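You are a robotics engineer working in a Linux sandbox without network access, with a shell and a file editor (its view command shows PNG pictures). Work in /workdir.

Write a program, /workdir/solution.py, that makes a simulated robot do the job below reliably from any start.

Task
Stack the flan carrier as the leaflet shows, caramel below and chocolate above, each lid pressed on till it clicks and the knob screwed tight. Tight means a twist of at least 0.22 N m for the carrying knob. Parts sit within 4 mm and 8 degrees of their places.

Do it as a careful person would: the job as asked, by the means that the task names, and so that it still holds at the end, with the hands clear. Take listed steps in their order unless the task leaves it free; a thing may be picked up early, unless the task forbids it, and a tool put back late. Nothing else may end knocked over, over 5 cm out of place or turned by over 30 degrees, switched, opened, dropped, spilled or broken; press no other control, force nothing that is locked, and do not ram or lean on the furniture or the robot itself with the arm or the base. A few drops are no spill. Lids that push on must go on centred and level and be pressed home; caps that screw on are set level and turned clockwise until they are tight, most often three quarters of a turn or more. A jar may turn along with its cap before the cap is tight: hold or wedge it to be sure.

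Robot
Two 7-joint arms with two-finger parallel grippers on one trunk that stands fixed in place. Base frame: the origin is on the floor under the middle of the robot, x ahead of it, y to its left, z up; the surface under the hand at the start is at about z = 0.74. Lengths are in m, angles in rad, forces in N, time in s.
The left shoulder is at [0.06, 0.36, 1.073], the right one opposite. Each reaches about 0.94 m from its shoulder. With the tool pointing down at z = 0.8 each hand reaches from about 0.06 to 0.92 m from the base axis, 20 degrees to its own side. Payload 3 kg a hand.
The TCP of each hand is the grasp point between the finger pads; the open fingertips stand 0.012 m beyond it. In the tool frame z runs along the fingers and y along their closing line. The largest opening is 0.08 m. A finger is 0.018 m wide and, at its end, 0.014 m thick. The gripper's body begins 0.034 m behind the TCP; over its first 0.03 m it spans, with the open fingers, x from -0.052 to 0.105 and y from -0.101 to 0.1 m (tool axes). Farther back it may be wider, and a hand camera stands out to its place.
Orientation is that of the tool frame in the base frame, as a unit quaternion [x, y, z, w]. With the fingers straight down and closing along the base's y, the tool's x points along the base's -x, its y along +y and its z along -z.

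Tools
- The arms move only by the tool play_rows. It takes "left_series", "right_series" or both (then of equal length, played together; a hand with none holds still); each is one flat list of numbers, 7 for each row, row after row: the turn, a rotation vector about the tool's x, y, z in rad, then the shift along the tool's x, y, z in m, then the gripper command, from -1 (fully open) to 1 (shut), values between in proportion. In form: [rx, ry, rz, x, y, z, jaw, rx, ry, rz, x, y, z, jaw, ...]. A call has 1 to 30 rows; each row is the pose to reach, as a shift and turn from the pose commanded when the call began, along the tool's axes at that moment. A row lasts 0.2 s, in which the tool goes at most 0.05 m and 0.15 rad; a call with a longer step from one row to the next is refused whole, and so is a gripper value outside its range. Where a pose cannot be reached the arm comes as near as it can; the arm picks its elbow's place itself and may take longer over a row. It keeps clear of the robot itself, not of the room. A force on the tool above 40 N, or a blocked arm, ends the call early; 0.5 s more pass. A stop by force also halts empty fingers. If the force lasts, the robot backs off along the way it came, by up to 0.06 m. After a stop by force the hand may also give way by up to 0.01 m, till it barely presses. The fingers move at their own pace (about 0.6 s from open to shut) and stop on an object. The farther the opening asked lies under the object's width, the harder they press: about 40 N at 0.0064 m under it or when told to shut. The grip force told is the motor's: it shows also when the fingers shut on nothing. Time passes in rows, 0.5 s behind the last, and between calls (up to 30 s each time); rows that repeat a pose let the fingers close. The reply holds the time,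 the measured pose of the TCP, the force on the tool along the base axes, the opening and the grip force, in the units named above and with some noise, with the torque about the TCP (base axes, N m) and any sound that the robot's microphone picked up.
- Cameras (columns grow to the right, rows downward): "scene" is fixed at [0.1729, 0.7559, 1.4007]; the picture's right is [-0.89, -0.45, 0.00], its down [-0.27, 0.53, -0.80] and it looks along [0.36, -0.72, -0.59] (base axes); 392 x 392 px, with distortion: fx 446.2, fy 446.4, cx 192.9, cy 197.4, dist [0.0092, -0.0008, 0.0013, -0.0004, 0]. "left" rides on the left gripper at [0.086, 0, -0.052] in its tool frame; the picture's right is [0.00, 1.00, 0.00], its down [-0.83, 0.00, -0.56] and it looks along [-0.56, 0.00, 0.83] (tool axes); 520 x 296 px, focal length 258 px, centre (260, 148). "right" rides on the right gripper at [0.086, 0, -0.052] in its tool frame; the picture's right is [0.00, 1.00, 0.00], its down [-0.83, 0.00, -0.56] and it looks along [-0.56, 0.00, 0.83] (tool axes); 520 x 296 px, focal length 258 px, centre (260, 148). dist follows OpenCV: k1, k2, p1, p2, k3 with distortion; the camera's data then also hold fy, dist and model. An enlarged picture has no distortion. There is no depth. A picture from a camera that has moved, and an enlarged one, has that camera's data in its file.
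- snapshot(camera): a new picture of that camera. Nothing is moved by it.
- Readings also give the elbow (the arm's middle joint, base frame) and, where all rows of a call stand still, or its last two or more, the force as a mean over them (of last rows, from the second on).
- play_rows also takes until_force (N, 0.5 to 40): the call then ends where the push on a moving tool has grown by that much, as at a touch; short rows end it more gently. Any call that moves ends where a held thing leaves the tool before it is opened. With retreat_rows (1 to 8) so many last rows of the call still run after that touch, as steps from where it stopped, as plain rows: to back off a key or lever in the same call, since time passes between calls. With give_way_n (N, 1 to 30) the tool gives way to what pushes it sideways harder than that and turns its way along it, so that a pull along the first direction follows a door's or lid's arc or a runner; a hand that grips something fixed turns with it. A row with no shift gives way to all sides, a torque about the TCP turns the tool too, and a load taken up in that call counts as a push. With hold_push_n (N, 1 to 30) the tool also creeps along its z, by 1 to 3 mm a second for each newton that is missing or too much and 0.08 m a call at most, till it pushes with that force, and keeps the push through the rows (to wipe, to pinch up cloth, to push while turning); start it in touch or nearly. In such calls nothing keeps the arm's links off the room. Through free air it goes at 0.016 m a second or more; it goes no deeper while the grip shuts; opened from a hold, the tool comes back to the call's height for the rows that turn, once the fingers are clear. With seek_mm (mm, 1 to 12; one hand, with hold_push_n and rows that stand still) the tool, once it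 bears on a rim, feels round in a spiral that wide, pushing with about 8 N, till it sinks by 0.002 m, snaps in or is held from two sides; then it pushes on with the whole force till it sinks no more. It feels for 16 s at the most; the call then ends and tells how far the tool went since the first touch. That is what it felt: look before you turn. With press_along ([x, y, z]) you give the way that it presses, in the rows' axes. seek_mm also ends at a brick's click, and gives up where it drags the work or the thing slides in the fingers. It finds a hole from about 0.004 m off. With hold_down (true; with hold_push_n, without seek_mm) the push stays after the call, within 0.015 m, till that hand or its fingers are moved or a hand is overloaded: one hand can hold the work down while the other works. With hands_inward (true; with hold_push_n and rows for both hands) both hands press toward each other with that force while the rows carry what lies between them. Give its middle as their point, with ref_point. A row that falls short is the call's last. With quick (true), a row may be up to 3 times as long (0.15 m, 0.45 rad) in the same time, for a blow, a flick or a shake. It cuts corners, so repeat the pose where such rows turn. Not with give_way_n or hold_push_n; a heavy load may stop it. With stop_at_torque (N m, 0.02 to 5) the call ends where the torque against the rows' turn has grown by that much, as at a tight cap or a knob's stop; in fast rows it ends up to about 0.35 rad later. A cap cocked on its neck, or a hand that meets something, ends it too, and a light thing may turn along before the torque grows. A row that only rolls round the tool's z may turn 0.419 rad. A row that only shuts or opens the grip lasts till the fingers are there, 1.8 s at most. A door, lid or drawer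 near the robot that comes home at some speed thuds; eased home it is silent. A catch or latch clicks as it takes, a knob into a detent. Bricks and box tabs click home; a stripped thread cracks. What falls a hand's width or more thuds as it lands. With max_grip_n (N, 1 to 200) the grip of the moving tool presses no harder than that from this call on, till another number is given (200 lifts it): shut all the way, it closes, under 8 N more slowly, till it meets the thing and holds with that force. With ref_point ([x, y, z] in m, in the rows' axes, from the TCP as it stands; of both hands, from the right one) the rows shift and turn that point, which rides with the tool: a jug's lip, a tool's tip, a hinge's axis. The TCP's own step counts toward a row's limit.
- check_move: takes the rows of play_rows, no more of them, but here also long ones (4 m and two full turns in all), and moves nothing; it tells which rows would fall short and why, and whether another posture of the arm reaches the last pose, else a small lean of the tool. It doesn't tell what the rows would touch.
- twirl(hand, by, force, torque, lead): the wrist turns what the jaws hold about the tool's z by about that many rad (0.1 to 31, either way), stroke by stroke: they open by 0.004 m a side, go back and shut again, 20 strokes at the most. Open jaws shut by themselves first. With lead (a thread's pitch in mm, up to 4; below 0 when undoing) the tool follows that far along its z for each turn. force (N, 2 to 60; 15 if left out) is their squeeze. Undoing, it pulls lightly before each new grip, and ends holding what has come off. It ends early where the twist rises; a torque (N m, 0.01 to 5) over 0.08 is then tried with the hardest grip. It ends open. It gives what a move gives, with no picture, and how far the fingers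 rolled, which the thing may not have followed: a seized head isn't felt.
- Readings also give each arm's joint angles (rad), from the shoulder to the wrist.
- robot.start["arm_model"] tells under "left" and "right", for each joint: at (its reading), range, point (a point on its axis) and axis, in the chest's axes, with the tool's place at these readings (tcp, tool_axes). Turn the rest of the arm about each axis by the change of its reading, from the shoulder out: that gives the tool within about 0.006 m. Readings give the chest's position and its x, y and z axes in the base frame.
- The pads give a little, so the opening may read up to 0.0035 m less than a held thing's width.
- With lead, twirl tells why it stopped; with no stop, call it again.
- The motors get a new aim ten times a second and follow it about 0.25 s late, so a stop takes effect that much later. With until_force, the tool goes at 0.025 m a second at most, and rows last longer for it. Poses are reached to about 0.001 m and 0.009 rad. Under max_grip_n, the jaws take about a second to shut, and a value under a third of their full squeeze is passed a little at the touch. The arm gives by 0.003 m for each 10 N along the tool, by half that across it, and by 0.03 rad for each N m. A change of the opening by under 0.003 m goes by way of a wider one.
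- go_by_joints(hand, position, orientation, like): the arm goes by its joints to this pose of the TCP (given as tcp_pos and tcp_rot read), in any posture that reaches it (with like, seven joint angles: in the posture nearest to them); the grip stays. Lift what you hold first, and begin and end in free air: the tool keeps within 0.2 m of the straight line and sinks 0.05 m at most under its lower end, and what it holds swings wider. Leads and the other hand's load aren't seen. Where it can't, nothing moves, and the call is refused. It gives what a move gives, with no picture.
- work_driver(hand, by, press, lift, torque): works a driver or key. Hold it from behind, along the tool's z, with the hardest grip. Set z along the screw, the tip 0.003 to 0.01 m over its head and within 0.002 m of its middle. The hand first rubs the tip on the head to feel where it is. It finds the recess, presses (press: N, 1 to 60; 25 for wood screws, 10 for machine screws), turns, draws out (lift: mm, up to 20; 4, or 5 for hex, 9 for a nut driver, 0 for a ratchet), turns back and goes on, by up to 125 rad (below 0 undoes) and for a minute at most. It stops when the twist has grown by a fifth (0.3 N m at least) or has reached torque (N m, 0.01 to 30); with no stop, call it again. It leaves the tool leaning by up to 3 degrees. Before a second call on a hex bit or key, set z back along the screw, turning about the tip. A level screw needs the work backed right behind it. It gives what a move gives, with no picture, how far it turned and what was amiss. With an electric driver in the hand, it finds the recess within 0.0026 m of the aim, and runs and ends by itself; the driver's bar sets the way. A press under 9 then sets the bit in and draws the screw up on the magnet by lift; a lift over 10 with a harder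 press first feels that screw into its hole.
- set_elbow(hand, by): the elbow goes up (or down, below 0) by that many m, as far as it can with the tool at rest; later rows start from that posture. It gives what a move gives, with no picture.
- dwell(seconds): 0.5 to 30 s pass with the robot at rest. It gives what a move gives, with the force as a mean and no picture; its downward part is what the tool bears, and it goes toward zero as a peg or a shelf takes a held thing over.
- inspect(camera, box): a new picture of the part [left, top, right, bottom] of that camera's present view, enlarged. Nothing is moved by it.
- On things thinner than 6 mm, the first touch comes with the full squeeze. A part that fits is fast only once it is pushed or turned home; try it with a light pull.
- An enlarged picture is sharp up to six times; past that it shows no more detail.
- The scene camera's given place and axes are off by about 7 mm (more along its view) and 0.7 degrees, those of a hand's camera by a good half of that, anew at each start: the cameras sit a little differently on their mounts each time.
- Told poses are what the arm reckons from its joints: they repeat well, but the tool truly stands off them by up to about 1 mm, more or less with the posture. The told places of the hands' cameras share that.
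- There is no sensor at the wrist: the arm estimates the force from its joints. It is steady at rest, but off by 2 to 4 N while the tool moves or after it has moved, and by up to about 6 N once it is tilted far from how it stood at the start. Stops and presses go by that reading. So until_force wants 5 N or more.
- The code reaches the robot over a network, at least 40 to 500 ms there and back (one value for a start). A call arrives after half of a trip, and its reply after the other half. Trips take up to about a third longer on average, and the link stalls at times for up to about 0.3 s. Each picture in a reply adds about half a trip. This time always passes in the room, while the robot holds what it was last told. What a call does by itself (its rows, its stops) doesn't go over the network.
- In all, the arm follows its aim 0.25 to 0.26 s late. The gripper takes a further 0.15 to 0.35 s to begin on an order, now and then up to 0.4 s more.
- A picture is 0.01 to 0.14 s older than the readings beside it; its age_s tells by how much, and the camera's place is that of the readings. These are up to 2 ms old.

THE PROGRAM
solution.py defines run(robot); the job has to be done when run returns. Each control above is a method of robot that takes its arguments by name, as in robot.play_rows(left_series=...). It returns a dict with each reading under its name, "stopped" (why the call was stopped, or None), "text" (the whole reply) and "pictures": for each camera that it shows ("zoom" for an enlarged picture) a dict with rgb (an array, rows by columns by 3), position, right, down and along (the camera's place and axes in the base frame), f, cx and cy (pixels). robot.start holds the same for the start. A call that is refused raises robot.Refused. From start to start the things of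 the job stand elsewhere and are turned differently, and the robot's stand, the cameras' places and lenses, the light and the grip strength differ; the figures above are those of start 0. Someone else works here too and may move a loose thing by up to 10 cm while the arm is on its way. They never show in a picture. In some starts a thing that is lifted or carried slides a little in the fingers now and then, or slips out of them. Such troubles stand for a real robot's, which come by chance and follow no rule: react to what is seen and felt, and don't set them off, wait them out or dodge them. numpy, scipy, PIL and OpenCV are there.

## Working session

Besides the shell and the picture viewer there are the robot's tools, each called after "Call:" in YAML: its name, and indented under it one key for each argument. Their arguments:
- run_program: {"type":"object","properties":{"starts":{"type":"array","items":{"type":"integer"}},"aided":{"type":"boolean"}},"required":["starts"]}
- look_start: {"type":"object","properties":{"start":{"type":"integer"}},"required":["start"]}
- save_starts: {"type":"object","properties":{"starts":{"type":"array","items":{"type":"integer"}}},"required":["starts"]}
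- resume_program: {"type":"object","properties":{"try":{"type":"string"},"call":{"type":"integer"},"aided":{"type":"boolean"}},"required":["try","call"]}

Start 0 reads:
t: 0.0
left_tcp_pos: [0.6567, 0.2088, 1.0554]
left_tcp_rot: [0.0, 1.0, 0.0, 0.0]
left_contact_force: [0.0, 0.0, 0.0]
left_torque: [0.0, 0.0, 0.0]
left_gripper_width: 0.08
left_finger_force: 0.0
left_joint angles: [0.173, 0.216, 0.082, 1.829, -0.019, 1.098, 0.26]
left_elbow: [0.2052, 0.328, 1.3641]
right_tcp_pos: [0.5386, -0.2612, 1.0617]
right_tcp_rot: [0.0, 1.0, 0.0, 0.0]
right_contact_force: [0.0, 0.0, 0.0]
right_torque: [0.0, 0.0, 0.0]
right_gripper_width: 0.08
right_finger_force: 0.1
right_joint angles: [0.105, -0.164, 0.096, 2.281, 0.019, 1.025, 0.19]
right_elbow: [0.088, -0.3489, 1.398]
chest position: [0.0, -0.0, 1.073]
chest axes: [[1.0, 0.0, 0.0], [0.0, 1.0, 0.0], [0.0, 0.0, 1.0]]
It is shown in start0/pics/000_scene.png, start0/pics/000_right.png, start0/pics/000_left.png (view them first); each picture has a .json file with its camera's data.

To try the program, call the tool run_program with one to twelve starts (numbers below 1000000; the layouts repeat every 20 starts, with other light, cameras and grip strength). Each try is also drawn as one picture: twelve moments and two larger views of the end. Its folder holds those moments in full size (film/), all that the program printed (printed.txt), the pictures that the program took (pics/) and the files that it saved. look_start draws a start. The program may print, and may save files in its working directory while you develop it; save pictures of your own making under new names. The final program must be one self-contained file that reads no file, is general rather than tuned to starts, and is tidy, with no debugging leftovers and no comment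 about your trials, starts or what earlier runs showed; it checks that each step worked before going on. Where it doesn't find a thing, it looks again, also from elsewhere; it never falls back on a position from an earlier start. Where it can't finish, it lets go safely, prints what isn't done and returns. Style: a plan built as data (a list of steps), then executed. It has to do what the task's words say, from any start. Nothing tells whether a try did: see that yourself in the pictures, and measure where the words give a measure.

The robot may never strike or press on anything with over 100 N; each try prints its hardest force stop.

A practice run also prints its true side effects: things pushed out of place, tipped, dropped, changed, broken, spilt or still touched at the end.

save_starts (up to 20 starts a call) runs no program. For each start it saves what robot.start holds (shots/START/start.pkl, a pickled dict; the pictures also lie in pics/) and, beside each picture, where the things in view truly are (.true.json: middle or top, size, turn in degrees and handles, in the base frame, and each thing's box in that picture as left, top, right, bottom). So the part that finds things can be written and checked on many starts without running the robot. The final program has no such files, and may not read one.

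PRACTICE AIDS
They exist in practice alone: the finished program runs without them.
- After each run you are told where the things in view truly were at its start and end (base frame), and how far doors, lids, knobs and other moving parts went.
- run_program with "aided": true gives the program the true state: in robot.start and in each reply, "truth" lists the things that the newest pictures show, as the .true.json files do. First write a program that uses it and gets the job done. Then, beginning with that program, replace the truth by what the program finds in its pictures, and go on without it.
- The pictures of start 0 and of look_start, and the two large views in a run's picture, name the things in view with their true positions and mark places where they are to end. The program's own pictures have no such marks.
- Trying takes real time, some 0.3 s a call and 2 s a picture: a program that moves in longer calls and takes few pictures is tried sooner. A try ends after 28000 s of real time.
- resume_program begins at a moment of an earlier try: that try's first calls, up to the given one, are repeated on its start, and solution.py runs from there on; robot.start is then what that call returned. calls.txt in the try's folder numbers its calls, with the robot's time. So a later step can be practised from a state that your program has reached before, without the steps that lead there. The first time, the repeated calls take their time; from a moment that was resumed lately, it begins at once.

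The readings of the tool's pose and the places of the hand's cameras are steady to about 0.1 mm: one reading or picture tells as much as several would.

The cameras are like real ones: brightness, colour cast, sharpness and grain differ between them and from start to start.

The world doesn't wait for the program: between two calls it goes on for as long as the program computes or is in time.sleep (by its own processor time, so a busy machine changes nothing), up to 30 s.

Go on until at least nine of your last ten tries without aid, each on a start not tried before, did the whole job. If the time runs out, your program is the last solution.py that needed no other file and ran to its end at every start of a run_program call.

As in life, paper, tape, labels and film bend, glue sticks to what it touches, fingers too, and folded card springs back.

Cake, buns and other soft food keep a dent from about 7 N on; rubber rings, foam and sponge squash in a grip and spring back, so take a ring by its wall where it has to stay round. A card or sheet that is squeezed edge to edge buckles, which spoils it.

```bash
cd /workdir; ls -laR . | head -50; cat start0/pics/*.json; nproc; free -g; python3 -V
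```

```text
.:
total 16
drwxr-xr-x  4 agent agent 4096 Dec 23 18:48 .
drwxr-xr-x 22 root  root  4096 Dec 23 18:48 ..
drwxr-xr-x  2 agent agent 4096 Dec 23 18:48 pics
drwxr-xr-x  3 agent agent 4096 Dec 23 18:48 start0

./pics:
total 8
drwxr-xr-x 2 agent agent 4096 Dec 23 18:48 .
drwxr-xr-x 4 agent agent 4096 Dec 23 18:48 ..

./start0:
total 12
drwxr-xr-x 3 agent agent 4096 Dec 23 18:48 .
drwxr-xr-x 4 agent agent 4096 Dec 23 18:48 ..
drwxr-xr-x 2 agent agent 4096 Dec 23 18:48 pics

./start0/pics:
total 800
drwxr-xr-x 2 agent agent   4096 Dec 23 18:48 .
drwxr-xr-x 3 agent agent   4096 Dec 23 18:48 ..
-rw-r--r-- 1 agent agent    192 Jan  1  1970 000_left.json
-rw-r--r-- 1 agent agent 263660 Jan  1  1970 000_left.png
-rw-r--r-- 1 agent agent    197 Jan  1  1970 000_right.json
-rw-r--r-- 1 agent agent 250568 Jan  1  1970 000_right.png
-rw-r--r-- 1 agent agent    277 Jan  1  1970 000_scene.json
-rw-r--r-- 1 agent agent 277420 Jan  1  1970 000_scene.png
{"position": [0.571, 0.2097, 1.1079], "right": [-0.0004, 1.0, -0.0002], "down": [0.8278, 0.0004, 0.5611], "along": [0.5611, 0.0, -0.8278], "f": 258.1, "cx": 260.0, "cy": 148.0, "age_s": 0.038}{"position": [0.4534, -0.2616, 1.1134], "right": [0.0001, 1.0, -0.0008], "down": [0.8279, 0.0004, 0.5608], "along": [0.5608, -0.0007, -0.8279], "f": 258.1, "cx": 260.0, "cy": 148.0, "age_s": 0.045}{"position": [0.1729, 0.7559, 1.4007], "right": [-0.8929, -0.4504, 0.0], "down": [-0.2673, 0.5299, -0.8048], "along": [0.3625, -0.7186, -0.5935], "f": 446.2, "cx": 192.9, "cy": 197.4, "fy": 446.4, "dist": [0.0092, -0.0008, 0.0013, -0.0004, 0], "model": "radial", "age_s": 0.02}2
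               total        used        free      shared  buff/cache   available
Mem:               3           0           3           0           0           3
Swap:              0           0           0
Python 3.13.15
```

View /workdir/start0/pics/000_scene.png

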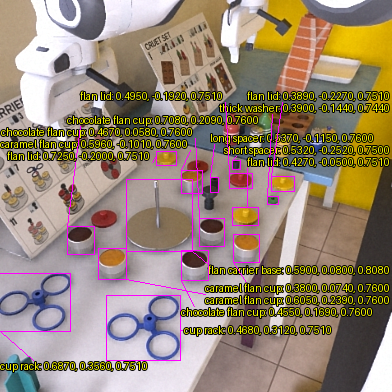

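View /workdir/start0/pics/000_left.png

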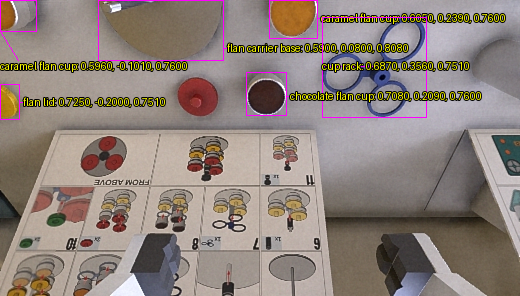

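View /workdir/start0/pics/000_right.png

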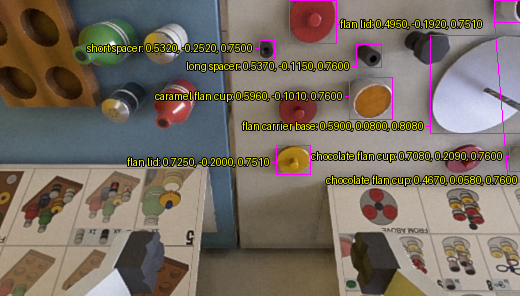

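Call:
save_starts:
  starts: [0,1,2,3,4,5,6,7,8,9,10,11,12,13,14,15,16,17,18,19]

```text
shots/0: start.pkl, pics/000_scene.true.json, pics/000_right.true.json, pics/000_left.true.json
shots/1: start.pkl, pics/000_scene.true.json, pics/000_right.true.json, pics/000_left.true.json
shots/2: start.pkl, pics/000_scene.true.json, pics/000_right.true.json, pics/000_left.true.json
shots/3: start.pkl, pics/000_scene.true.json, pics/000_right.true.json, pics/000_left.true.json
shots/4: start.pkl, pics/000_scene.true.json, pics/000_right.true.json, pics/000_left.true.json
shots/5: start.pkl, pics/000_scene.true.json, pics/000_right.true.json, pics/000_left.true.json
shots/6: start.pkl, pics/000_scene.true.json, pics/000_right.true.json, pics/000_left.true.json
shots/7: start.pkl, pics/000_scene.true.json, pics/000_right.true.json, pics/000_left.true.json
shots/8: start.pkl, pics/000_scene.true.json, pics/000_right.true.json, pics/000_left.true.json
shots/9: start.pkl, pics/000_scene.true.json, pics/000_right.true.json, pics/000_left.true.json
shots/10: start.pkl, pics/000_scene.true.json, pics/000_right.true.json, pics/000_left.true.json
shots/11: start.pkl, pics/000_scene.true.json, pics/000_right.true.json, pics/000_left.true.json
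shots/12: start.pkl, pics/000_scene.true.json, pics/000_right.true.json, pics/000_left.true.json
shots/13: start.pkl, pics/000_scene.true.json, pics/000_right.true.json, pics/000_left.true.json
shots/14: start.pkl, pics/000_scene.true.json, pics/000_right.true.json, pics/000_left.true.json
shots/15: start.pkl, pics/000_scene.true.json, pics/000_right.true.json, pics/000_left.true.json
shots/16: start.pkl, pics/000_scene.true.json, pics/000_right.true.json, pics/000_left.true.json
shots/17: start.pkl, pics/000_scene.true.json, pics/000_right.true.json, pics/000_left.true.json
shots/18: start.pkl, pics/000_scene.true.json, pics/000_right.true.json, pics/000_left.true.json
shots/19: start.pkl, pics/000_scene.true.json, pics/000_right.true.json, pics/000_left.true.json
```

```bash
cd /workdir; ls -la shots/0 shots/0/pics; cat shots/0/pics/000_scene.true.json; echo; python3 -c "
import pickle
s=pickle.load(open('shots/0/start.pkl','rb'))
for k,v in s.items():
    if k=='pictures':
        for c,p in v.items(): print(c,{a:(b if a!='rgb' else b.shape) for a,b in p.items()})
    else: print(k,':',v)
"; python3 -c "import cv2,scipy,numpy,PIL;print(cv2.__version__,scipy.__version__,numpy.__version__,PIL.__version__)"; pip list 2>/dev/null
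```

```text
shots/0:
total 1372
drwxr-xr-x  3 agent agent    4096 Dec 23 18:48 .
drwxr-xr-x 22 agent agent    4096 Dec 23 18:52 ..
drwxr-xr-x  2 agent agent    4096 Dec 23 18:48 pics
-rw-r--r--  1 agent agent 1389288 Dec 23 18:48 start.pkl

shots/0/pics:
total 792
drwxr-xr-x 2 agent agent   4096 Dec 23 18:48 .
drwxr-xr-x 3 agent agent   4096 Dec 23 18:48 ..
-rw-r--r-- 1 agent agent    192 Jan  1  1970 000_left.json
-rw-r--r-- 1 agent agent 264759 Jan  1  1970 000_left.png
-rw-r--r-- 1 agent agent   2454 Jan  1  1970 000_left.true.json
-rw-r--r-- 1 agent agent    197 Jan  1  1970 000_right.json
-rw-r--r-- 1 agent agent 244902 Jan  1  1970 000_right.png
-rw-r--r-- 1 agent agent   2519 Jan  1  1970 000_right.true.json
-rw-r--r-- 1 agent agent    277 Jan  1  1970 000_scene.json
-rw-r--r-- 1 agent agent 265897 Jan  1  1970 000_scene.png
-rw-r--r-- 1 agent agent   2758 Jan  1  1970 000_scene.true.json
{"time_s": 0.0, "things": [{"name": "flan carrier base", "centre": [0.59, 0.08, 0.808], "size": [0.152, 0.152, 0.137], "yaw": -90.0, "tilt": 0, "foot_top_z": [0.74, 0.877], "box": [126, 179, 192, 251]}, {"name": "short spacer", "centre": [0.532, -0.252, 0.75], "size": [0.02, 0.02, 0.02], "yaw": 169.0, "tilt": 0, "foot_top_z": [0.74, 0.76], "box": [232, 160, 240, 169]}, {"name": "cup rack", "centre": [0.468, 0.312, 0.751], "size": [0.141, 0.13, 0.022], "yaw": -1.0, "tilt": 0, "foot_top_z": [0.74, 0.762], "box": [106, 295, 180, 360]}, {"name": "caramel flan cup", "centre": [0.38, 0.074, 0.76], "size": [0.054, 0.054, 0.04], "yaw": -141.0, "tilt": 0, "foot_top_z": [0.74, 0.78], "box": [233, 234, 259, 262]}, {"name": "caramel flan cup", "centre": [0.596, -0.101, 0.76], "size": [0.054, 0.054, 0.04], "yaw": 7.0, "tilt": 0, "foot_top_z": [0.74, 0.78], "box": [181, 170, 202, 193]}, {"name":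 "caramel flan cup", "centre": [0.605, 0.239, 0.76], "size": [0.054, 0.054, 0.04], "yaw": -79.0, "tilt": 0, "foot_top_z": [0.74, 0.78], "box": [98, 248, 126, 279]}, {"name": "long spacer", "centre": [0.537, -0.115, 0.76], "size": [0.02, 0.02, 0.04], "yaw": 93.0, "tilt": 0, "foot_top_z": [0.74, 0.78], "box": [210, 177, 218, 192]}, {"name": "cup rack", "centre": [0.687, 0.356, 0.751], "size": [0.141, 0.13, 0.022], "yaw": 2.0, "tilt": 0, "foot_top_z": [0.74, 0.762], "box": [-3, 273, 70, 331]}, {"name": "chocolate flan cup", "centre": [0.455, 0.169, 0.76], "size": [0.054, 0.054, 0.04], "yaw": 131.0, "tilt": 0, "foot_top_z": [0.74, 0.78], "box": [181, 250, 208, 280]}, {"name": "chocolate flan cup", "centre": [0.467, 0.058, 0.76], "size": [0.054, 0.054, 0.04], "yaw": -107.0, "tilt": 0, "foot_top_z": [0.74, 0.78], "box": [199, 218, 224, 246]}, {"name": "chocolate flan cup", "centre": [0.708, 0.209, 0.76], "size": [0.054, 0.054, 0.04], "yaw": -54.0, "tilt": 0, "foot_top_z": [0.74, 0.78], "box": [67, 226, 94, 254]}, {"name": "thick washer", "centre": [0.39, -0.144, 0.744], "size": [0.028, 0.028, 0.008], "yaw": 24.0, "tilt": 0, "foot_top_z": [0.74, 0.748], "box": [267, 196, 278, 204]}, {"name": "flan lid", "centre": [0.725, -0.2, 0.751], "size": [0.06, 0.06, 0.023], "yaw": -14.0, "tilt": 0, "foot_top_z": [0.74, 0.763], "box": [156, 151, 176, 165]}, {"name": "flan lid", "centre": [0.427, -0.05, 0.751], "size": [0.06, 0.06, 0.023], "yaw": -79.0, "tilt": 0, "foot_top_z": [0.74, 0.763], "box": [232, 207, 258, 225]}, {"name": "flan lid", "centre": [0.389, -0.227, 0.751], "size": [0.06, 0.06, 0.023], "yaw": 164.0, "tilt": 0, "foot_top_z": [0.74, 0.763], "box": [271, 176, 294, 191]}, {"name": "flan lid", "centre": [0.495, -0.192, 0.751], "size": [0.06, 0.06, 0.023], "yaw": -89.0, "tilt":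 0, "foot_top_z": [0.74, 0.763], "box": [229, 173, 252, 188]}]}
stopped : None
text : t: 0.0
left_tcp_pos: [0.6567, 0.2088, 1.0554]
left_tcp_rot: [0.0, 1.0, 0.0, 0.0]
left_contact_force: [0.0, 0.0, 0.0]
left_torque: [0.0, 0.0, 0.0]
left_gripper_width: 0.08
left_finger_force: 0.0
left_joint angles: [0.173, 0.216, 0.082, 1.829, -0.019, 1.098, 0.26]
left_elbow: [0.2052, 0.328, 1.3641]
right_tcp_pos: [0.5386, -0.2612, 1.0617]
right_tcp_rot: [0.0, 1.0, 0.0, 0.0]
right_contact_force: [0.0, 0.0, 0.0]
right_torque: [0.0, 0.0, 0.0]
right_gripper_width: 0.08
right_finger_force: 0.1
right_joint angles: [0.105, -0.164, 0.096, 2.281, 0.019, 1.025, 0.19]
right_elbow: [0.088, -0.3489, 1.398]
chest position: [0.0, -0.0, 1.073]
chest axes: [[1.0, 0.0, 0.0], [0.0, 1.0, 0.0], [0.0, 0.0, 1.0]]
t : 0.0
left_tcp_pos : [0.6567, 0.2088, 1.0554]
left_tcp_rot : [0.0, 1.0, 0.0, 0.0]
left_contact_force : [0.0, 0.0, 0.0]
left_torque : [0.0, 0.0, 0.0]
left_gripper_width : 0.08
left_finger_force : 0.0
left_joint angles : [0.173, 0.216, 0.082, 1.829, -0.019, 1.098, 0.26]
left_elbow : [0.2052, 0.328, 1.3641]
right_tcp_pos : [0.5386, -0.2612, 1.0617]
right_tcp_rot : [0.0, 1.0, 0.0, 0.0]
right_contact_force : [0.0, 0.0, 0.0]
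right_torque : [0.0, 0.0, 0.0]
right_gripper_width : 0.08
right_finger_force : 0.1
right_joint angles : [0.105, -0.164, 0.096, 2.281, 0.019, 1.025, 0.19]
right_elbow : [0.088, -0.3489, 1.398]
chest position : [0.0, -0.0, 1.073]
chest axes : [[1.0, 0.0, 0.0], [0.0, 1.0, 0.0], [0.0, 0.0, 1.0]]
scene {'position': array([0.1729, 0.7559, 1.4007]), 'right': array([-0.8929, -0.4504,  0.    ]), 'down': array([-0.2673,  0.5299, -0.8048]), 'along': array([ 0.3625, -0.7186, -0.5935]), 'f': 446.2, 'cx': 192.9, 'cy': 197.4, 'fy': 446.4, 'dist': array([ 0.0092, -0.0008,  0.0013, -0.0004,  0.    ]), 'model': 'radial', 'age_s': 0.02, 'rgb': (392, 392, 3)}
right {'position': array([ 0.4534, -0.2616,  1.1134]), 'right': array([ 1.e-04,  1.e+00, -8.e-04]), 'down': array([8.279e-01, 4.000e-04, 5.608e-01]), 'along': array([ 5.608e-01, -7.000e-04, -8.279e-01]), 'f': 258.1, 'cx': 260.0, 'cy': 148.0, 'age_s': 0.045, 'rgb': (296, 520, 3)}
left {'position': array([0.571 , 0.2097, 1.1079]), 'right': array([-4.e-04,  1.e+00, -2.e-04]), 'down': array([8.278e-01, 4.000e-04, 5.611e-01]), 'along': array([ 0.5611,  0.    , -0.8278]), 'f': 258.1, 'cx': 260.0, 'cy': 148.0, 'age_s': 0.038, 'rgb': (296, 520, 3)}
arm_model : {'left': {'at': [0.17226, 0.21607, 0.08133, 1.82876, -0.01972, 1.09764, 0.26058], 'range': [[-2.86234, 2.86234], [-1.72788, 1.72788], [-2.86234, 2.86234], [0.10472, 3.03687], [-2.86234, 2.86234], [-0.57596, 3.12414], [-3.64774, 2.07694]], 'point': [[0.06, 0.36, 0.0], [0.06, 0.36, 0.0], [0.1267, 0.3484, 0.3087], [0.2047, 0.328, 0.291], [0.5717, 0.2318, 0.1894], [0.5717, 0.2318, 0.1894], [0.6567, 0.2091, 0.0824]], 'axis': [[0.0, 0.0, -1.0], [0.1714, 0.9852, 0.0], [-0.2112, 0.0367, -0.9768], [0.2491, 0.9683, -0.0174], [-0.86, 0.2294, 0.4558], [0.2578, 0.9662, 0.0002], [0.0, -0.0002, 1.0]],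 'slides': [False, False, False, False, False, False, False], 'tcp': [0.6567, 0.2091, -0.0176], 'tool_axes': [[-1.0, 0.0002, 0.0], [0.0002, 1.0, 0.0002], [0.0, 0.0002, -1.0]]}, 'right': {'at': [0.10472, -0.16406, 0.09599, 2.28132, 0.01833, 1.02381, 0.19042], 'range': [[-2.86234, 2.86234], [-1.72788, 1.72788], [-2.86234, 2.86234], [0.10472, 3.03687], [-2.86234, 2.86234], [-0.57596, 3.12414], [-3.64774, 2.07694]], 'point': [[0.06, -0.36, 0.0], [0.06, -0.36, 0.0], [0.0087, -0.3654, 0.3118], [0.0884, -0.3491, 0.3252], [0.4523, -0.2776, 0.1958], [0.4523, -0.2776, 0.1958], [0.5387, -0.261, 0.0888]], 'axis': [[0.0, 0.0, 1.0], [-0.1045, 0.9945, 0.0], [-0.1625, -0.0171, 0.9866], [-0.198, 0.9801, -0.0157], [0.8387, 0.1611, -0.5202], [-0.1887, 0.982, 0.0], [-0.0002, 0.0, -1.0]], 'slides': [False, False, False, False, False, False, False], 'tcp': [0.5387, -0.261, -0.0112], 'tool_axes': [[-1.0, 0.0007, 0.0002], [0.0007, 1.0, 0.0], [-0.0002, 0.0, -1.0]]}}
4.12.0 1.16.1 2.3.5 12.3.0
```

```bash
cd /workdir; python3 -c "
import json,glob
for s in range(20):
    seen={}
    for c in ['scene','left','right']:
        for t in json.load(open(f'shots/{s}/pics/000_{c}.true.json'))['things']:
            seen[(t['name'],tuple(t['centre']))]=t
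    print('--- start',s)
    for k in sorted(seen):
        t=seen[k]
        print('  ',t['name'],t['centre'],t['size'],t['yaw'],t['tilt'],t['foot_top_z'],{a:b for a,b in t.items() if a not in ('name','centre','size','yaw','tilt','foot_top_z','box')})
" | head -150
python3 -c "
from PIL import Image
ims=[Image.open(f'/workdir/shots/{s}/pics/000_scene.png') for s in range(20)]
for k in range(2):
    W=Image.new('RGB',(392*4,392*3))
    for i,im in enumerate(ims[k*10:k*10+10]): W.paste(im,((i%4)*392,(i//4)*392))
    W.save(f'/tmp/scenes{k}.png')
"
```

```text
--- start 0
   caramel flan cup [0.38, 0.074, 0.76] [0.054, 0.054, 0.04] -141.0 0 [0.74, 0.78] {}
   caramel flan cup [0.596, -0.101, 0.76] [0.054, 0.054, 0.04] 7.0 0 [0.74, 0.78] {}
   caramel flan cup [0.605, 0.239, 0.76] [0.054, 0.054, 0.04] -79.0 0 [0.74, 0.78] {}
   chocolate flan cup [0.455, 0.169, 0.76] [0.054, 0.054, 0.04] 131.0 0 [0.74, 0.78] {}
   chocolate flan cup [0.467, 0.058, 0.76] [0.054, 0.054, 0.04] -107.0 0 [0.74, 0.78] {}
   chocolate flan cup [0.708, 0.209, 0.76] [0.054, 0.054, 0.04] -54.0 0 [0.74, 0.78] {}
   cup rack [0.468, 0.312, 0.751] [0.141, 0.13, 0.022] -1.0 0 [0.74, 0.762] {}
   cup rack [0.687, 0.356, 0.751] [0.141, 0.13, 0.022] 2.0 0 [0.74, 0.762] {}
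   flan carrier base [0.59, 0.08, 0.808] [0.152, 0.152, 0.137] -90.0 0 [0.74, 0.877] {}
   flan lid [0.389, -0.227, 0.751] [0.06, 0.06, 0.023] 164.0 0 [0.74, 0.763] {}
   flan lid [0.427, -0.05, 0.751] [0.06, 0.06, 0.023] -79.0 0 [0.74, 0.763] {}
   flan lid [0.495, -0.192, 0.751] [0.06, 0.06, 0.023] -89.0 0 [0.74, 0.763] {}
   flan lid [0.725, -0.2, 0.751] [0.06, 0.06, 0.023] -14.0 0 [0.74, 0.763] {}
   long spacer [0.537, -0.115, 0.76] [0.02, 0.02, 0.04] 93.0 0 [0.74, 0.78] {}
   short spacer [0.532, -0.252, 0.75] [0.02, 0.02, 0.02] 169.0 0 [0.74, 0.76] {}
   thick washer [0.39, -0.144, 0.744] [0.028, 0.028, 0.008] 24.0 0 [0.74, 0.748] {}
--- start 1
   caramel flan cup [0.412, 0.278, 0.76] [0.054, 0.054, 0.04] -84.0 0 [0.74, 0.78] {}
   caramel flan cup [0.636, 0.262, 0.76] [0.054, 0.054, 0.04] 56.0 0 [0.74, 0.78] {}
   caramel flan cup [0.712, 0.009, 0.76] [0.054, 0.054, 0.04] -28.0 0 [0.74, 0.78] {}
   chocolate flan cup [0.528, -0.014, 0.76] [0.054, 0.054, 0.04] 178.0 0 [0.74, 0.78] {}
   chocolate flan cup [0.542, 0.262, 0.76] [0.054, 0.054, 0.04] -74.0 0 [0.74, 0.78] {}
   chocolate flan cup [0.716, 0.269, 0.76] [0.054, 0.054, 0.04] -89.0 0 [0.74, 0.78] {}
   cup rack [0.481, 0.402, 0.751] [0.141, 0.13, 0.022] -82.0 0 [0.74, 0.762] {}
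   cup rack [0.69, 0.449, 0.751] [0.141, 0.13, 0.022] 165.0 0 [0.74, 0.762] {}
   flan carrier base [0.566, 0.119, 0.808] [0.152, 0.152, 0.137] -85.0 0 [0.74, 0.877] {}
   flan lid [0.396, -0.007, 0.751] [0.06, 0.06, 0.023] -65.0 0 [0.74, 0.763] {}
   flan lid [0.606, -0.198, 0.751] [0.06, 0.06, 0.023] -81.0 0 [0.74, 0.763] {}
   flan lid [0.623, -0.017, 0.751] [0.06, 0.06, 0.023] -94.0 0 [0.74, 0.763] {}
   flan lid [0.685, -0.097, 0.751] [0.06, 0.06, 0.023] -91.0 0 [0.74, 0.763] {}
   long spacer [0.417, -0.144, 0.76] [0.02, 0.02, 0.04] 125.0 0 [0.74, 0.78] {}
   short spacer [0.489, -0.199, 0.75] [0.02, 0.02, 0.02] -136.0 0 [0.74, 0.76] {}
   thick washer [0.409, -0.202, 0.744] [0.028, 0.028, 0.008] 177.0 0 [0.74, 0.748] {}
--- start 2
   caramel flan cup [0.459, 0.32, 0.76] [0.054, 0.054, 0.04] -96.0 0 [0.74, 0.78] {}
   caramel flan cup [0.68, -0.112, 0.76] [0.054, 0.054, 0.04] 136.0 0 [0.74, 0.78] {}
   caramel flan cup [0.745, 0.317, 0.76] [0.054, 0.054, 0.04] -89.0 0 [0.74, 0.78] {}
   chocolate flan cup [0.534, 0.045, 0.76] [0.054, 0.054, 0.04] -102.0 0 [0.74, 0.78] {}
   chocolate flan cup [0.624, 0.321, 0.76] [0.054, 0.054, 0.04] -90.0 0 [0.74, 0.78] {}
   chocolate flan cup [0.769, 0.175, 0.76] [0.054, 0.054, 0.04] -109.0 0 [0.74, 0.78] {}
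   cup rack [0.518, 0.466, 0.751] [0.141, 0.13, 0.022] -55.0 0 [0.74, 0.762] {}
   cup rack [0.768, 0.495, 0.751] [0.141, 0.13, 0.022] -105.0 0 [0.74, 0.762] {}
   flan carrier base [0.64, 0.18, 0.808] [0.152, 0.152, 0.137] -90.0 0 [0.74, 0.877] {}
   flan lid [0.491, 0.229, 0.751] [0.06, 0.06, 0.023] -11.0 0 [0.74, 0.763] {}
   flan lid [0.499, 0.135, 0.751] [0.06, 0.06, 0.023] -25.0 0 [0.74, 0.763] {}
   flan lid [0.647, 0.008, 0.751] [0.06, 0.06, 0.023] 167.0 0 [0.74, 0.763] {}
   flan lid [0.752, 0.008, 0.751] [0.06, 0.06, 0.023] -120.0 0 [0.74, 0.763] {}
   long spacer [0.509, -0.15, 0.76] [0.02, 0.02, 0.04] 108.0 0 [0.74, 0.78] {}
   short spacer [0.523, -0.087, 0.75] [0.02, 0.02, 0.02] -93.0 0 [0.74, 0.76] {}
   thick washer [0.595, -0.118, 0.744] [0.028, 0.028, 0.008] -146.0 0 [0.74, 0.748] {}
--- start 3
   caramel flan cup [0.437, 0.312, 0.76] [0.054, 0.054, 0.04] 8.0 0 [0.74, 0.78] {}
   caramel flan cup [0.61, 0.034, 0.76] [0.054, 0.054, 0.04] -55.0 0 [0.74, 0.78] {}
   caramel flan cup [0.643, 0.321, 0.76] [0.054, 0.054, 0.04] -119.0 0 [0.74, 0.78] {}
   chocolate flan cup [0.456, 0.158, 0.76] [0.054, 0.054, 0.04] -128.0 0 [0.74, 0.78] {}
   chocolate flan cup [0.513, 0.321, 0.76] [0.054, 0.054, 0.04] -87.0 0 [0.74, 0.78] {}
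   chocolate flan cup [0.724, 0.271, 0.76] [0.054, 0.054, 0.04] 90.0 0 [0.74, 0.78] {}
   cup rack [0.444, 0.463, 0.751] [0.141, 0.13, 0.022] 67.0 0 [0.74, 0.762] {}
   cup rack [0.645, 0.478, 0.751] [0.141, 0.13, 0.022] -55.0 0 [0.74, 0.762] {}
   flan carrier base [0.595, 0.18, 0.808] [0.152, 0.152, 0.137] -89.0 0 [0.74, 0.877] {}
   flan lid [0.397, -0.061, 0.751] [0.06, 0.06, 0.023] -20.0 0 [0.74, 0.763] {}
   flan lid [0.491, -0.064, 0.751] [0.06, 0.06, 0.023] 9.0 0 [0.74, 0.763] {}
   flan lid [0.503, -0.148, 0.751] [0.06, 0.06, 0.023] 96.0 0 [0.74, 0.763] {}
   flan lid [0.804, -0.131, 0.751] [0.06, 0.06, 0.023] 26.0 0 [0.74, 0.763] {}
   long spacer [0.662, -0.06, 0.76] [0.02, 0.02, 0.04] -116.0 0 [0.74, 0.78] {}
   short spacer [0.389, 0.248, 0.75] [0.02, 0.02, 0.02] 6.0 0 [0.74, 0.76] {}
   thick washer [0.602, -0.055, 0.744] [0.028, 0.028, 0.008] 22.0 0 [0.74, 0.748] {}
--- start 4
   caramel flan cup [0.402, 0.059, 0.76] [0.054, 0.054, 0.04] -124.0 0 [0.74, 0.78] {}
   caramel flan cup [0.543, 0.025, 0.76] [0.054, 0.054, 0.04] -98.0 0 [0.74, 0.78] {}
   caramel flan cup [0.661, 0.203, 0.76] [0.054, 0.054, 0.04] -84.0 0 [0.74, 0.78] {}
   chocolate flan cup [0.52, -0.297, 0.76] [0.054, 0.054, 0.04] -42.0 0 [0.74, 0.78] {}
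   chocolate flan cup [0.542, 0.147, 0.76] [0.054, 0.054, 0.04] 136.0 0 [0.74, 0.78] {}
   chocolate flan cup [0.746, 0.171, 0.76] [0.054, 0.054, 0.04] -92.0 0 [0.74, 0.78] {}
   cup rack [0.492, 0.3, 0.751] [0.141, 0.13, 0.022] 119.0 0 [0.74, 0.762] {}
   cup rack [0.727, 0.338, 0.751] [0.141, 0.13, 0.022] -1.0 0 [0.74, 0.762] {}
   flan carrier base [0.703, 0.031, 0.808] [0.152, 0.152, 0.137] -103.0 0 [0.74, 0.877] {}
   flan lid [0.435, -0.314, 0.751] [0.06, 0.06, 0.023] -94.0 0 [0.74, 0.763] {}
   flan lid [0.473, -0.124, 0.751] [0.06, 0.06, 0.023] -112.0 0 [0.74, 0.763] {}
   flan lid [0.568, -0.137, 0.751] [0.06, 0.06, 0.023] -105.0 0 [0.74, 0.763] {}
   flan lid [0.735, -0.243, 0.751] [0.06, 0.06, 0.023] -178.0 0 [0.74, 0.763] {}
   long spacer [0.55, -0.056, 0.76] [0.02, 0.02, 0.04] -139.0 0 [0.74, 0.78] {}
   short spacer [0.443, -0.018, 0.75] [0.02, 0.02, 0.02] 88.0 0 [0.74, 0.76] {}
   thick washer [0.443, -0.212, 0.744] [0.028, 0.028, 0.008] -158.0 0 [0.74, 0.748] {}
--- start 5
   caramel flan cup [0.469, 0.071, 0.76] [0.054, 0.054, 0.04] 170.0 0 [0.74, 0.78] {}
   caramel flan cup [0.52, 0.238, 0.76] [0.054, 0.054, 0.04] -1.0 0 [0.74, 0.78] {}
   caramel flan cup [0.774, 0.016, 0.76] [0.054, 0.054, 0.04] 84.0 0 [0.74, 0.78] {}
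   chocolate flan cup [0.526, -0.21, 0.76] [0.054, 0.054, 0.04] -6.0 0 [0.74, 0.78] {}
   chocolate flan cup [0.644, 0.216, 0.76] [0.054, 0.054, 0.04] 99.0 0 [0.74, 0.78] {}
   chocolate flan cup [0.773, 0.205, 0.76] [0.054, 0.054, 0.04] -113.0 0 [0.74, 0.78] {}
   cup rack [0.532, 0.368, 0.751] [0.141, 0.13, 0.022] -99.0 0 [0.74, 0.762] {}
   cup rack [0.736, 0.386, 0.751] [0.141, 0.13, 0.022] 9.0 0 [0.74, 0.762] {}
   flan carrier base [0.599, 0.071, 0.808] [0.152, 0.152, 0.137] -96.0 0 [0.74, 0.877] {}
   flan lid [0.456, -0.081, 0.751] [0.06, 0.06, 0.023] 115.0 0 [0.74, 0.763] {}
   flan lid [0.547, -0.128, 0.751] [0.06, 0.06, 0.023] -7.0 0 [0.74, 0.763] {}
   flan lid [0.646, -0.24, 0.751] [0.06, 0.06, 0.023] 41.0 0 [0.74, 0.763] {}
   flan lid [0.781, -0.071, 0.751] [0.06, 0.06, 0.023] -86.0 0 [0.74, 0.763] {}
   long spacer [0.611, -0.063, 0.76] [0.02, 0.02, 0.04] -28.0 0 [0.74, 0.78] {}
   short spacer [0.442, -0.227, 0.75] [0.02, 0.02, 0.02] 109.0 0 [0.74, 0.76] {}
   thick washer [0.543, -0.048, 0.744] [0.028, 0.028, 0.008] -179.0 0 [0.74, 0.748] {}
--- start 6
   caramel flan cup [0.526, 0.226, 0.76] [0.054, 0.054, 0.04] -152.0 0 [0.74, 0.78] {}
   caramel flan cup [0.667, -0.164, 0.76] [0.054, 0.054, 0.04] 133.0 0 [0.74, 0.78] {}
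   caramel flan cup [0.67, 0.052, 0.76] [0.054, 0.054, 0.04] 118.0 0 [0.74, 0.78] {}
   chocolate flan cup [0.391, 0.174, 0.76] [0.054, 0.054, 0.04] 139.0 0 [0.74, 0.78] {}
   chocolate flan cup [0.452, -0.058, 0.76] [0.054, 0.054, 0.04] -177.0 0 [0.74, 0.78] {}
   chocolate flan cup [0.637, 0.258, 0.76] [0.054, 0.054, 0.04] 134.0 0 [0.74, 0.78] {}
   cup rack [0.424, 0.355, 0.751] [0.141, 0.13, 0.022] -87.0 0 [0.74, 0.762] {}
   cup rack [0.698, 0.393, 0.751] [0.141, 0.13, 0.022] -91.0 0 [0.74, 0.762] {}
   flan carrier base [0.54, 0.08, 0.808] [0.152, 0.152, 0.137] -90.0 0 [0.74, 0.877] {}
   flan lid [0.408, -0.226, 0.751] [0.06, 0.06, 0.023] -15.0 0 [0.74, 0.763] {}
   flan lid [0.5, -0.235, 0.751] [0.06, 0.06, 0.023] 84.0 0 [0.74, 0.763] {}
   flan lid [0.511, -0.152, 0.751] [0.06, 0.06, 0.023] 2.0 0 [0.74, 0.763] {}
   flan lid [0.659, -0.069, 0.751] [0.06, 0.06, 0.023] -125.0 0 [0.74, 0.763] {}
   long spacer [0.742, -0.161, 0.76] [0.02, 0.02, 0.04] -179.0 0 [0.74, 0.78] {}
   short spacer [0.587, -0.116, 0.75] [0.02, 0.02, 0.02] -162.0 0 [0.74, 0.76] {}
   thick washer [0.366, 0.084, 0.744] [0.028, 0.028, 0.008] 68.0 0 [0.74, 0.748] {}
--- start 7
   caramel flan cup [0.377, 0.264, 0.76] [0.054, 0.054, 0.04] -178.0 0 [0.74, 0.78] {}
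   caramel flan cup [0.536, -0.119, 0.76] [0.054, 0.054, 0.04] 69.0 0 [0.74, 0.78] {}
   caramel flan cup [0.546, 0.34, 0.76] [0.054, 0.054, 0.04] 157.0 0 [0.74, 0.78] {}
   chocolate flan cup [0.333, -0.205, 0.76] [0.054, 0.054, 0.04] -133.0 0 [0.74, 0.78] {}
   chocolate flan cup [0.457, 0.266, 0.76] [0.054, 0.054, 0.04] -90.0 0 [0.74, 0.78] {}
   chocolate flan cup [0.641, 0.261, 0.76] [0.054, 0.054, 0.04] -27.0 0 [0.74, 0.78] {}
   cup rack [0.406, 0.407, 0.751] [0.141, 0.13, 0.022] 4.0 0 [0.74, 0.762] {}
   cup rack [0.693, 0.404, 0.751] [0.141, 0.13, 0.022] -5.0 0 [0.74, 0.762] {}
   flan carrier base [0.54, 0.121, 0.808] [0.152, 0.152, 0.137] -84.0 0 [0.74, 0.877] {}
   flan lid [0.36, 0.18, 0.751] [0.06, 0.06, 0.023] 169.0 0 [0.74, 0.763] {}
   flan lid [0.367, -0.002, 0.751] [0.06, 0.06, 0.023] 29.0 0 [0.74, 0.763] {}
   flan lid [0.435, -0.166, 0.751] [0.06, 0.06, 0.023] -55.0 0 [0.74, 0.763] {}
   flan lid [0.673, -0.049, 0.751] [0.06, 0.06, 0.023] -112.0 0 [0.74, 0.763] {}
   long spacer [0.344, -0.136, 0.76] [0.02, 0.02, 0.04] -130.0 0 [0.74, 0.78] {}
   short spacer [0.424, 0.205, 0.75] [0.02, 0.02, 0.02] 90.0 0 [0.74, 0.76] {}
   thick washer [0.392, 0.098, 0.744] [0.028, 0.028, 0.008] -54.0 0 [0.74, 0.748] {}
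--- start 8
   caramel flan cup [0.517, -0.011, 0.76] [0.054, 0.054, 0.04] -153.0 0 [0.74, 0.78] {}
   caramel flan cup [0.605, 0.306, 0.76] [0.054, 0.054, 0.04] 174.0 0 [0.74, 0.78] {}
   caramel flan cup [0.68, 0.313, 0.76] [0.054, 0.054, 0.04] 2.0 0 [0.74, 0.78] {}
   chocolate flan cup [0.391, 0.268, 0.76] [0.054, 0.054, 0.04] -148.0 0 [0.74, 0.78] {}
   chocolate flan cup [0.4, 0.172, 0.76] [0.054, 0.054, 0.04] -28.0 0 [0.74, 0.78] {}
   chocolate flan cup [0.665, 0.175, 0.76] [0.054, 0.054, 0.04] -168.0 0 [0.74, 0.78] {}
   cup rack [0.394, 0.4, 0.751] [0.141, 0.13, 0.022] 83.0 0 [0.74, 0.762] {}
   cup rack [0.59, 0.443, 0.751] [0.141, 0.13, 0.022] 95.0 0 [0.74, 0.762] {}
   flan carrier base [0.54, 0.13, 0.808] [0.152, 0.152, 0.137] -90.0 0 [0.74, 0.877] {}
   flan lid [0.506, -0.106, 0.751] [0.06, 0.06, 0.023] -12.0 0 [0.74, 0.763] {}
   flan lid [0.541, -0.2, 0.751] [0.06, 0.06, 0.023] -37.0 0 [0.74, 0.763] {}
   flan lid [0.611, -0.102, 0.751] [0.06, 0.06, 0.023] 103.0 0 [0.74, 0.763] {}
   flan lid [0.822, -0.143, 0.751] [0.06, 0.06, 0.023] 179.0 0 [0.74, 0.763] {}Traceback (most recent call last):
  File "<string>", line 11, in <module>
    print('  ',t['name'],t['centre'],t['size'],t['yaw'],t['tilt'],t['foot_top_z'],{a:b for a,b in t.items() if a not in ('name','centre','size','yaw','tilt','foot_top_z','box')})
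    ~~~~~^^^^^^^^^^^^^^^^^^^^^^^^^^^^^^^^^^^^^^^^^^^^^^^^^^^^^^^^^^^^^^^^^^^^^^^^^^^^^^^^^^^^^^^^^^^^^^^^^^^^^^^^^^^^^^^^^^^^^^^^^^^^^^^^^^^^^^^^^^^^^^^^^^^^^^^^^^^^^^^^^^^^^^^^^
BrokenPipeError: [Errno 32] Broken pipe
```

View /tmp/scenes0.png

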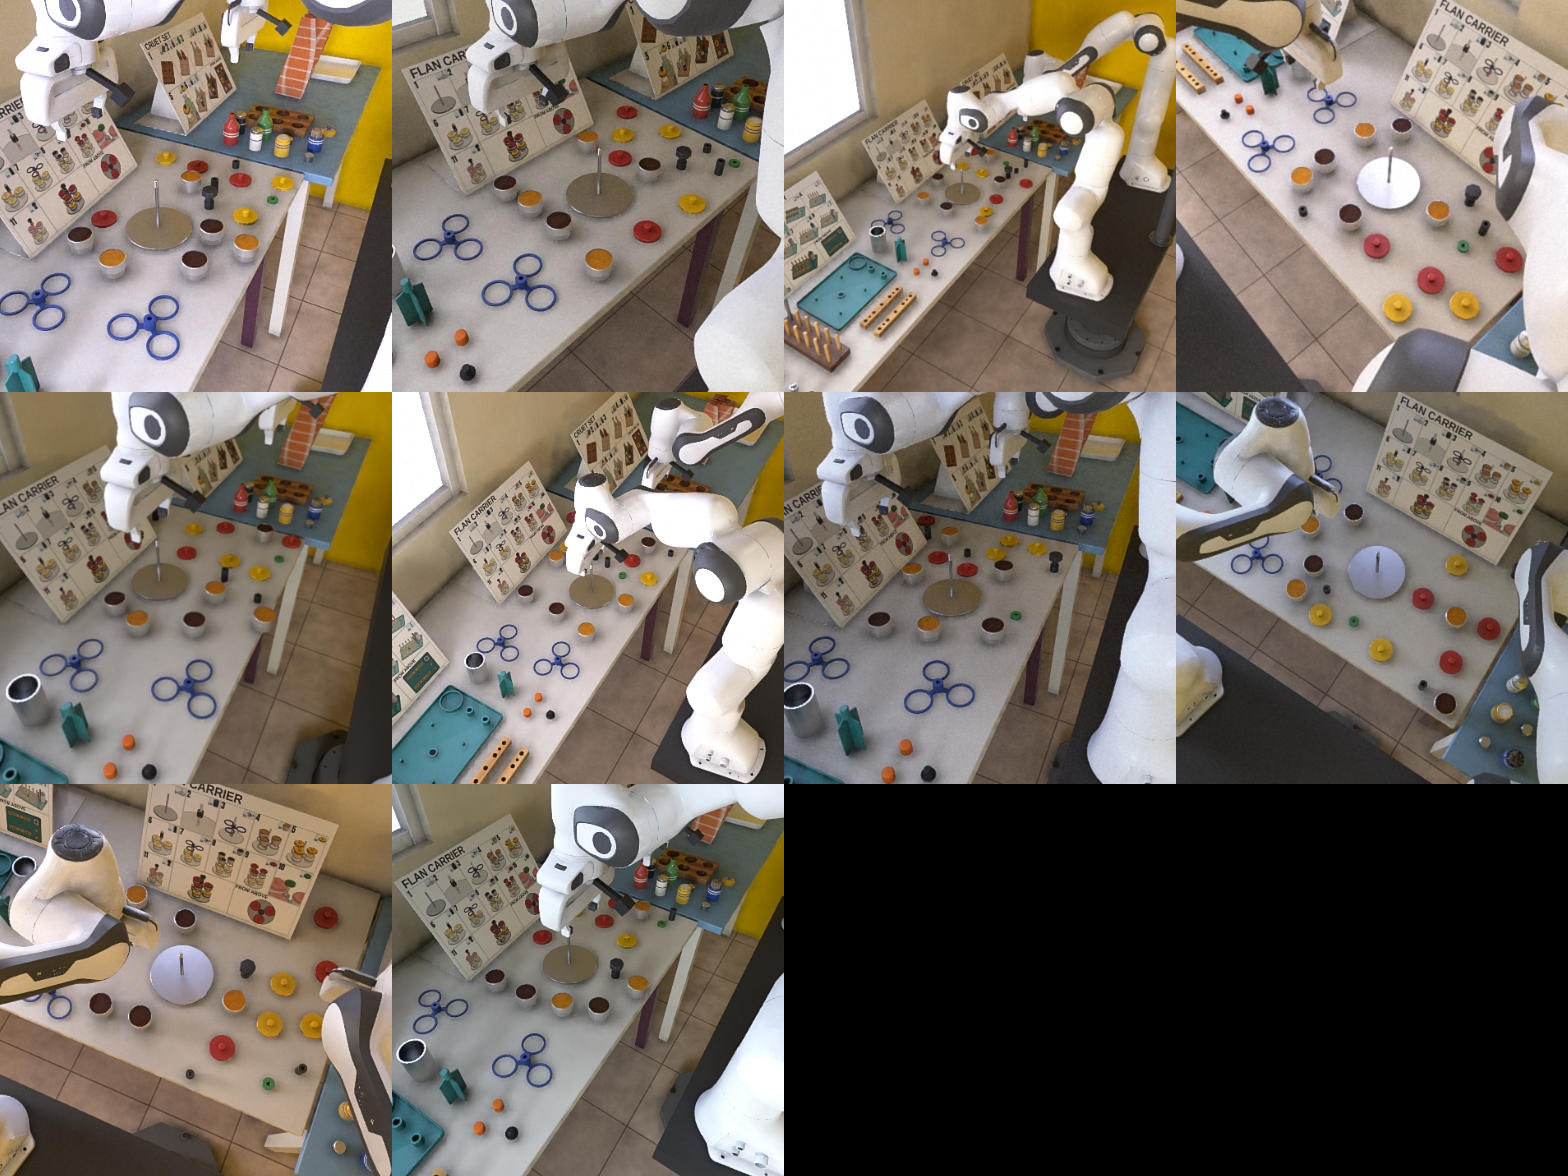

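View /tmp/scenes1.png

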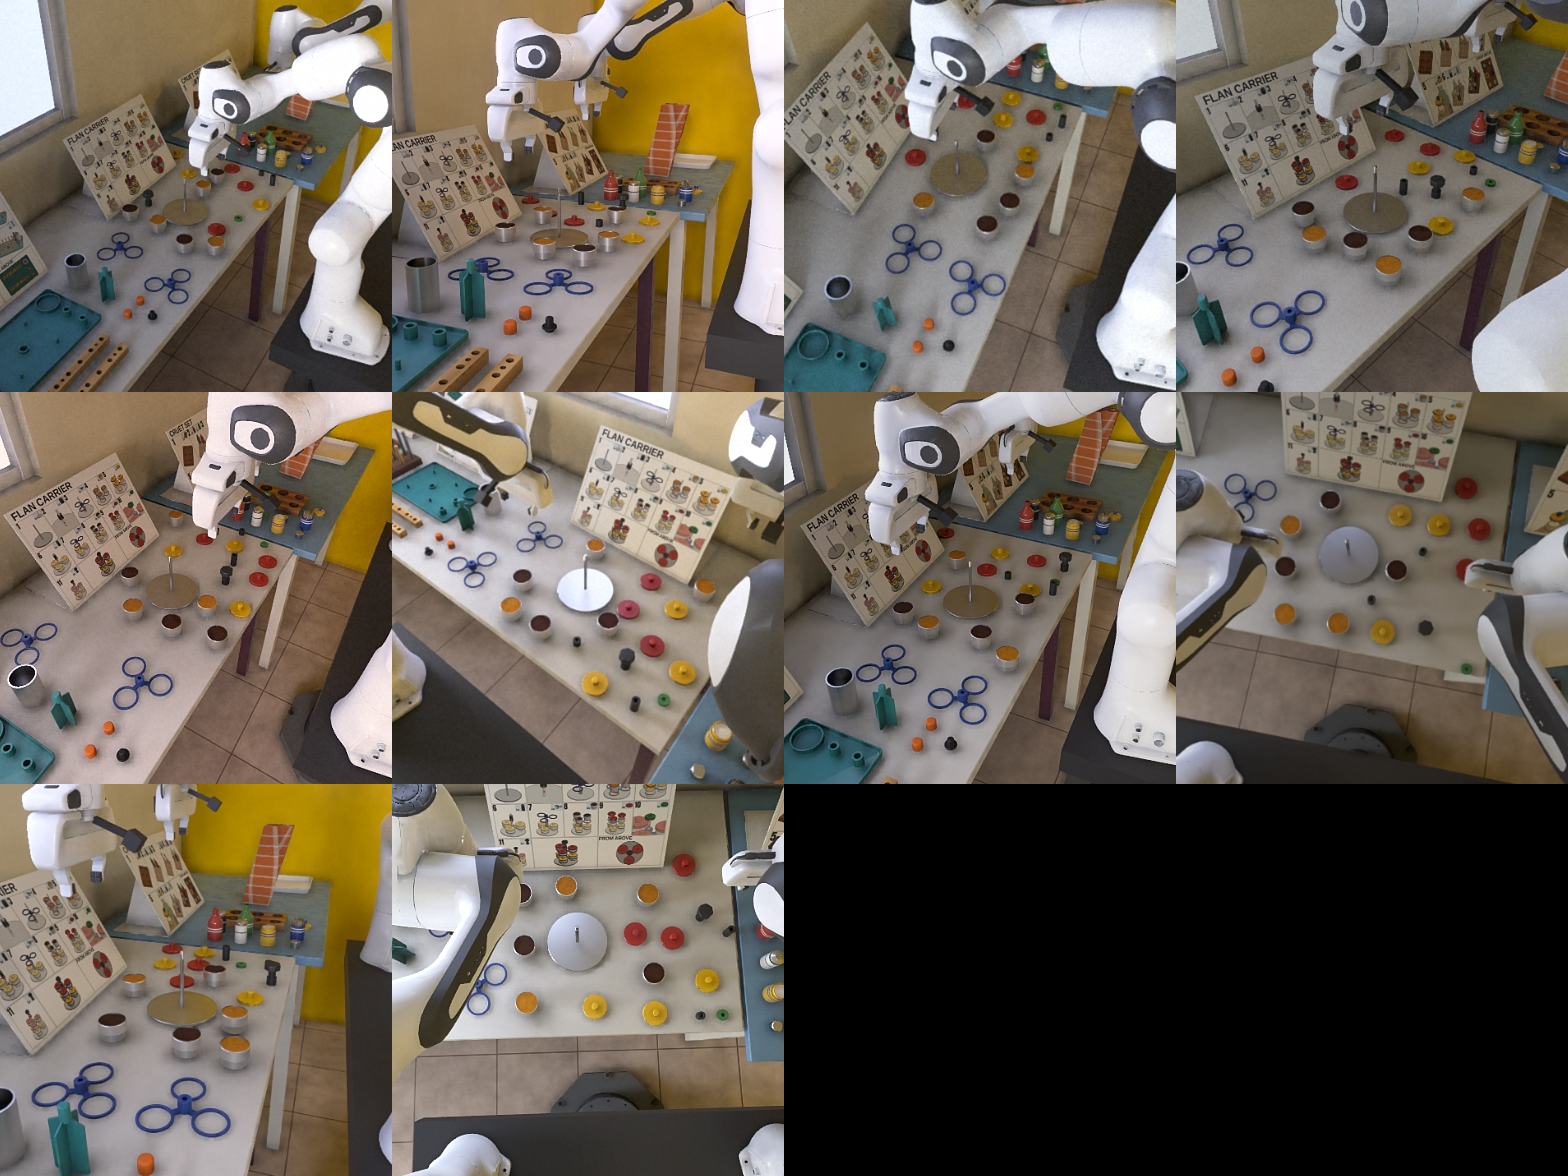

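```bash
cd /workdir; cat > solution.py <<'EOF'
import numpy as np
from PIL import Image
def run(robot):
    print(robot.start.keys())
    print(robot.start.get('truth'))
    r = robot.inspect(camera='scene', box=[90,0,280,90])
    print(r['text'])
    print({k:(v if k!='rgb' else v.shape) for k,v in r['pictures']['zoom'].items()})
    r = robot.inspect(camera='left', box=[0,120,340,296])
    print(r['text'])
    r = robot.snapshot(camera='left')
    print(r['text']); print(r.keys())
    print([m for m in dir(robot) if not m.startswith('_')])
EOF
```

```text
(no output)
```

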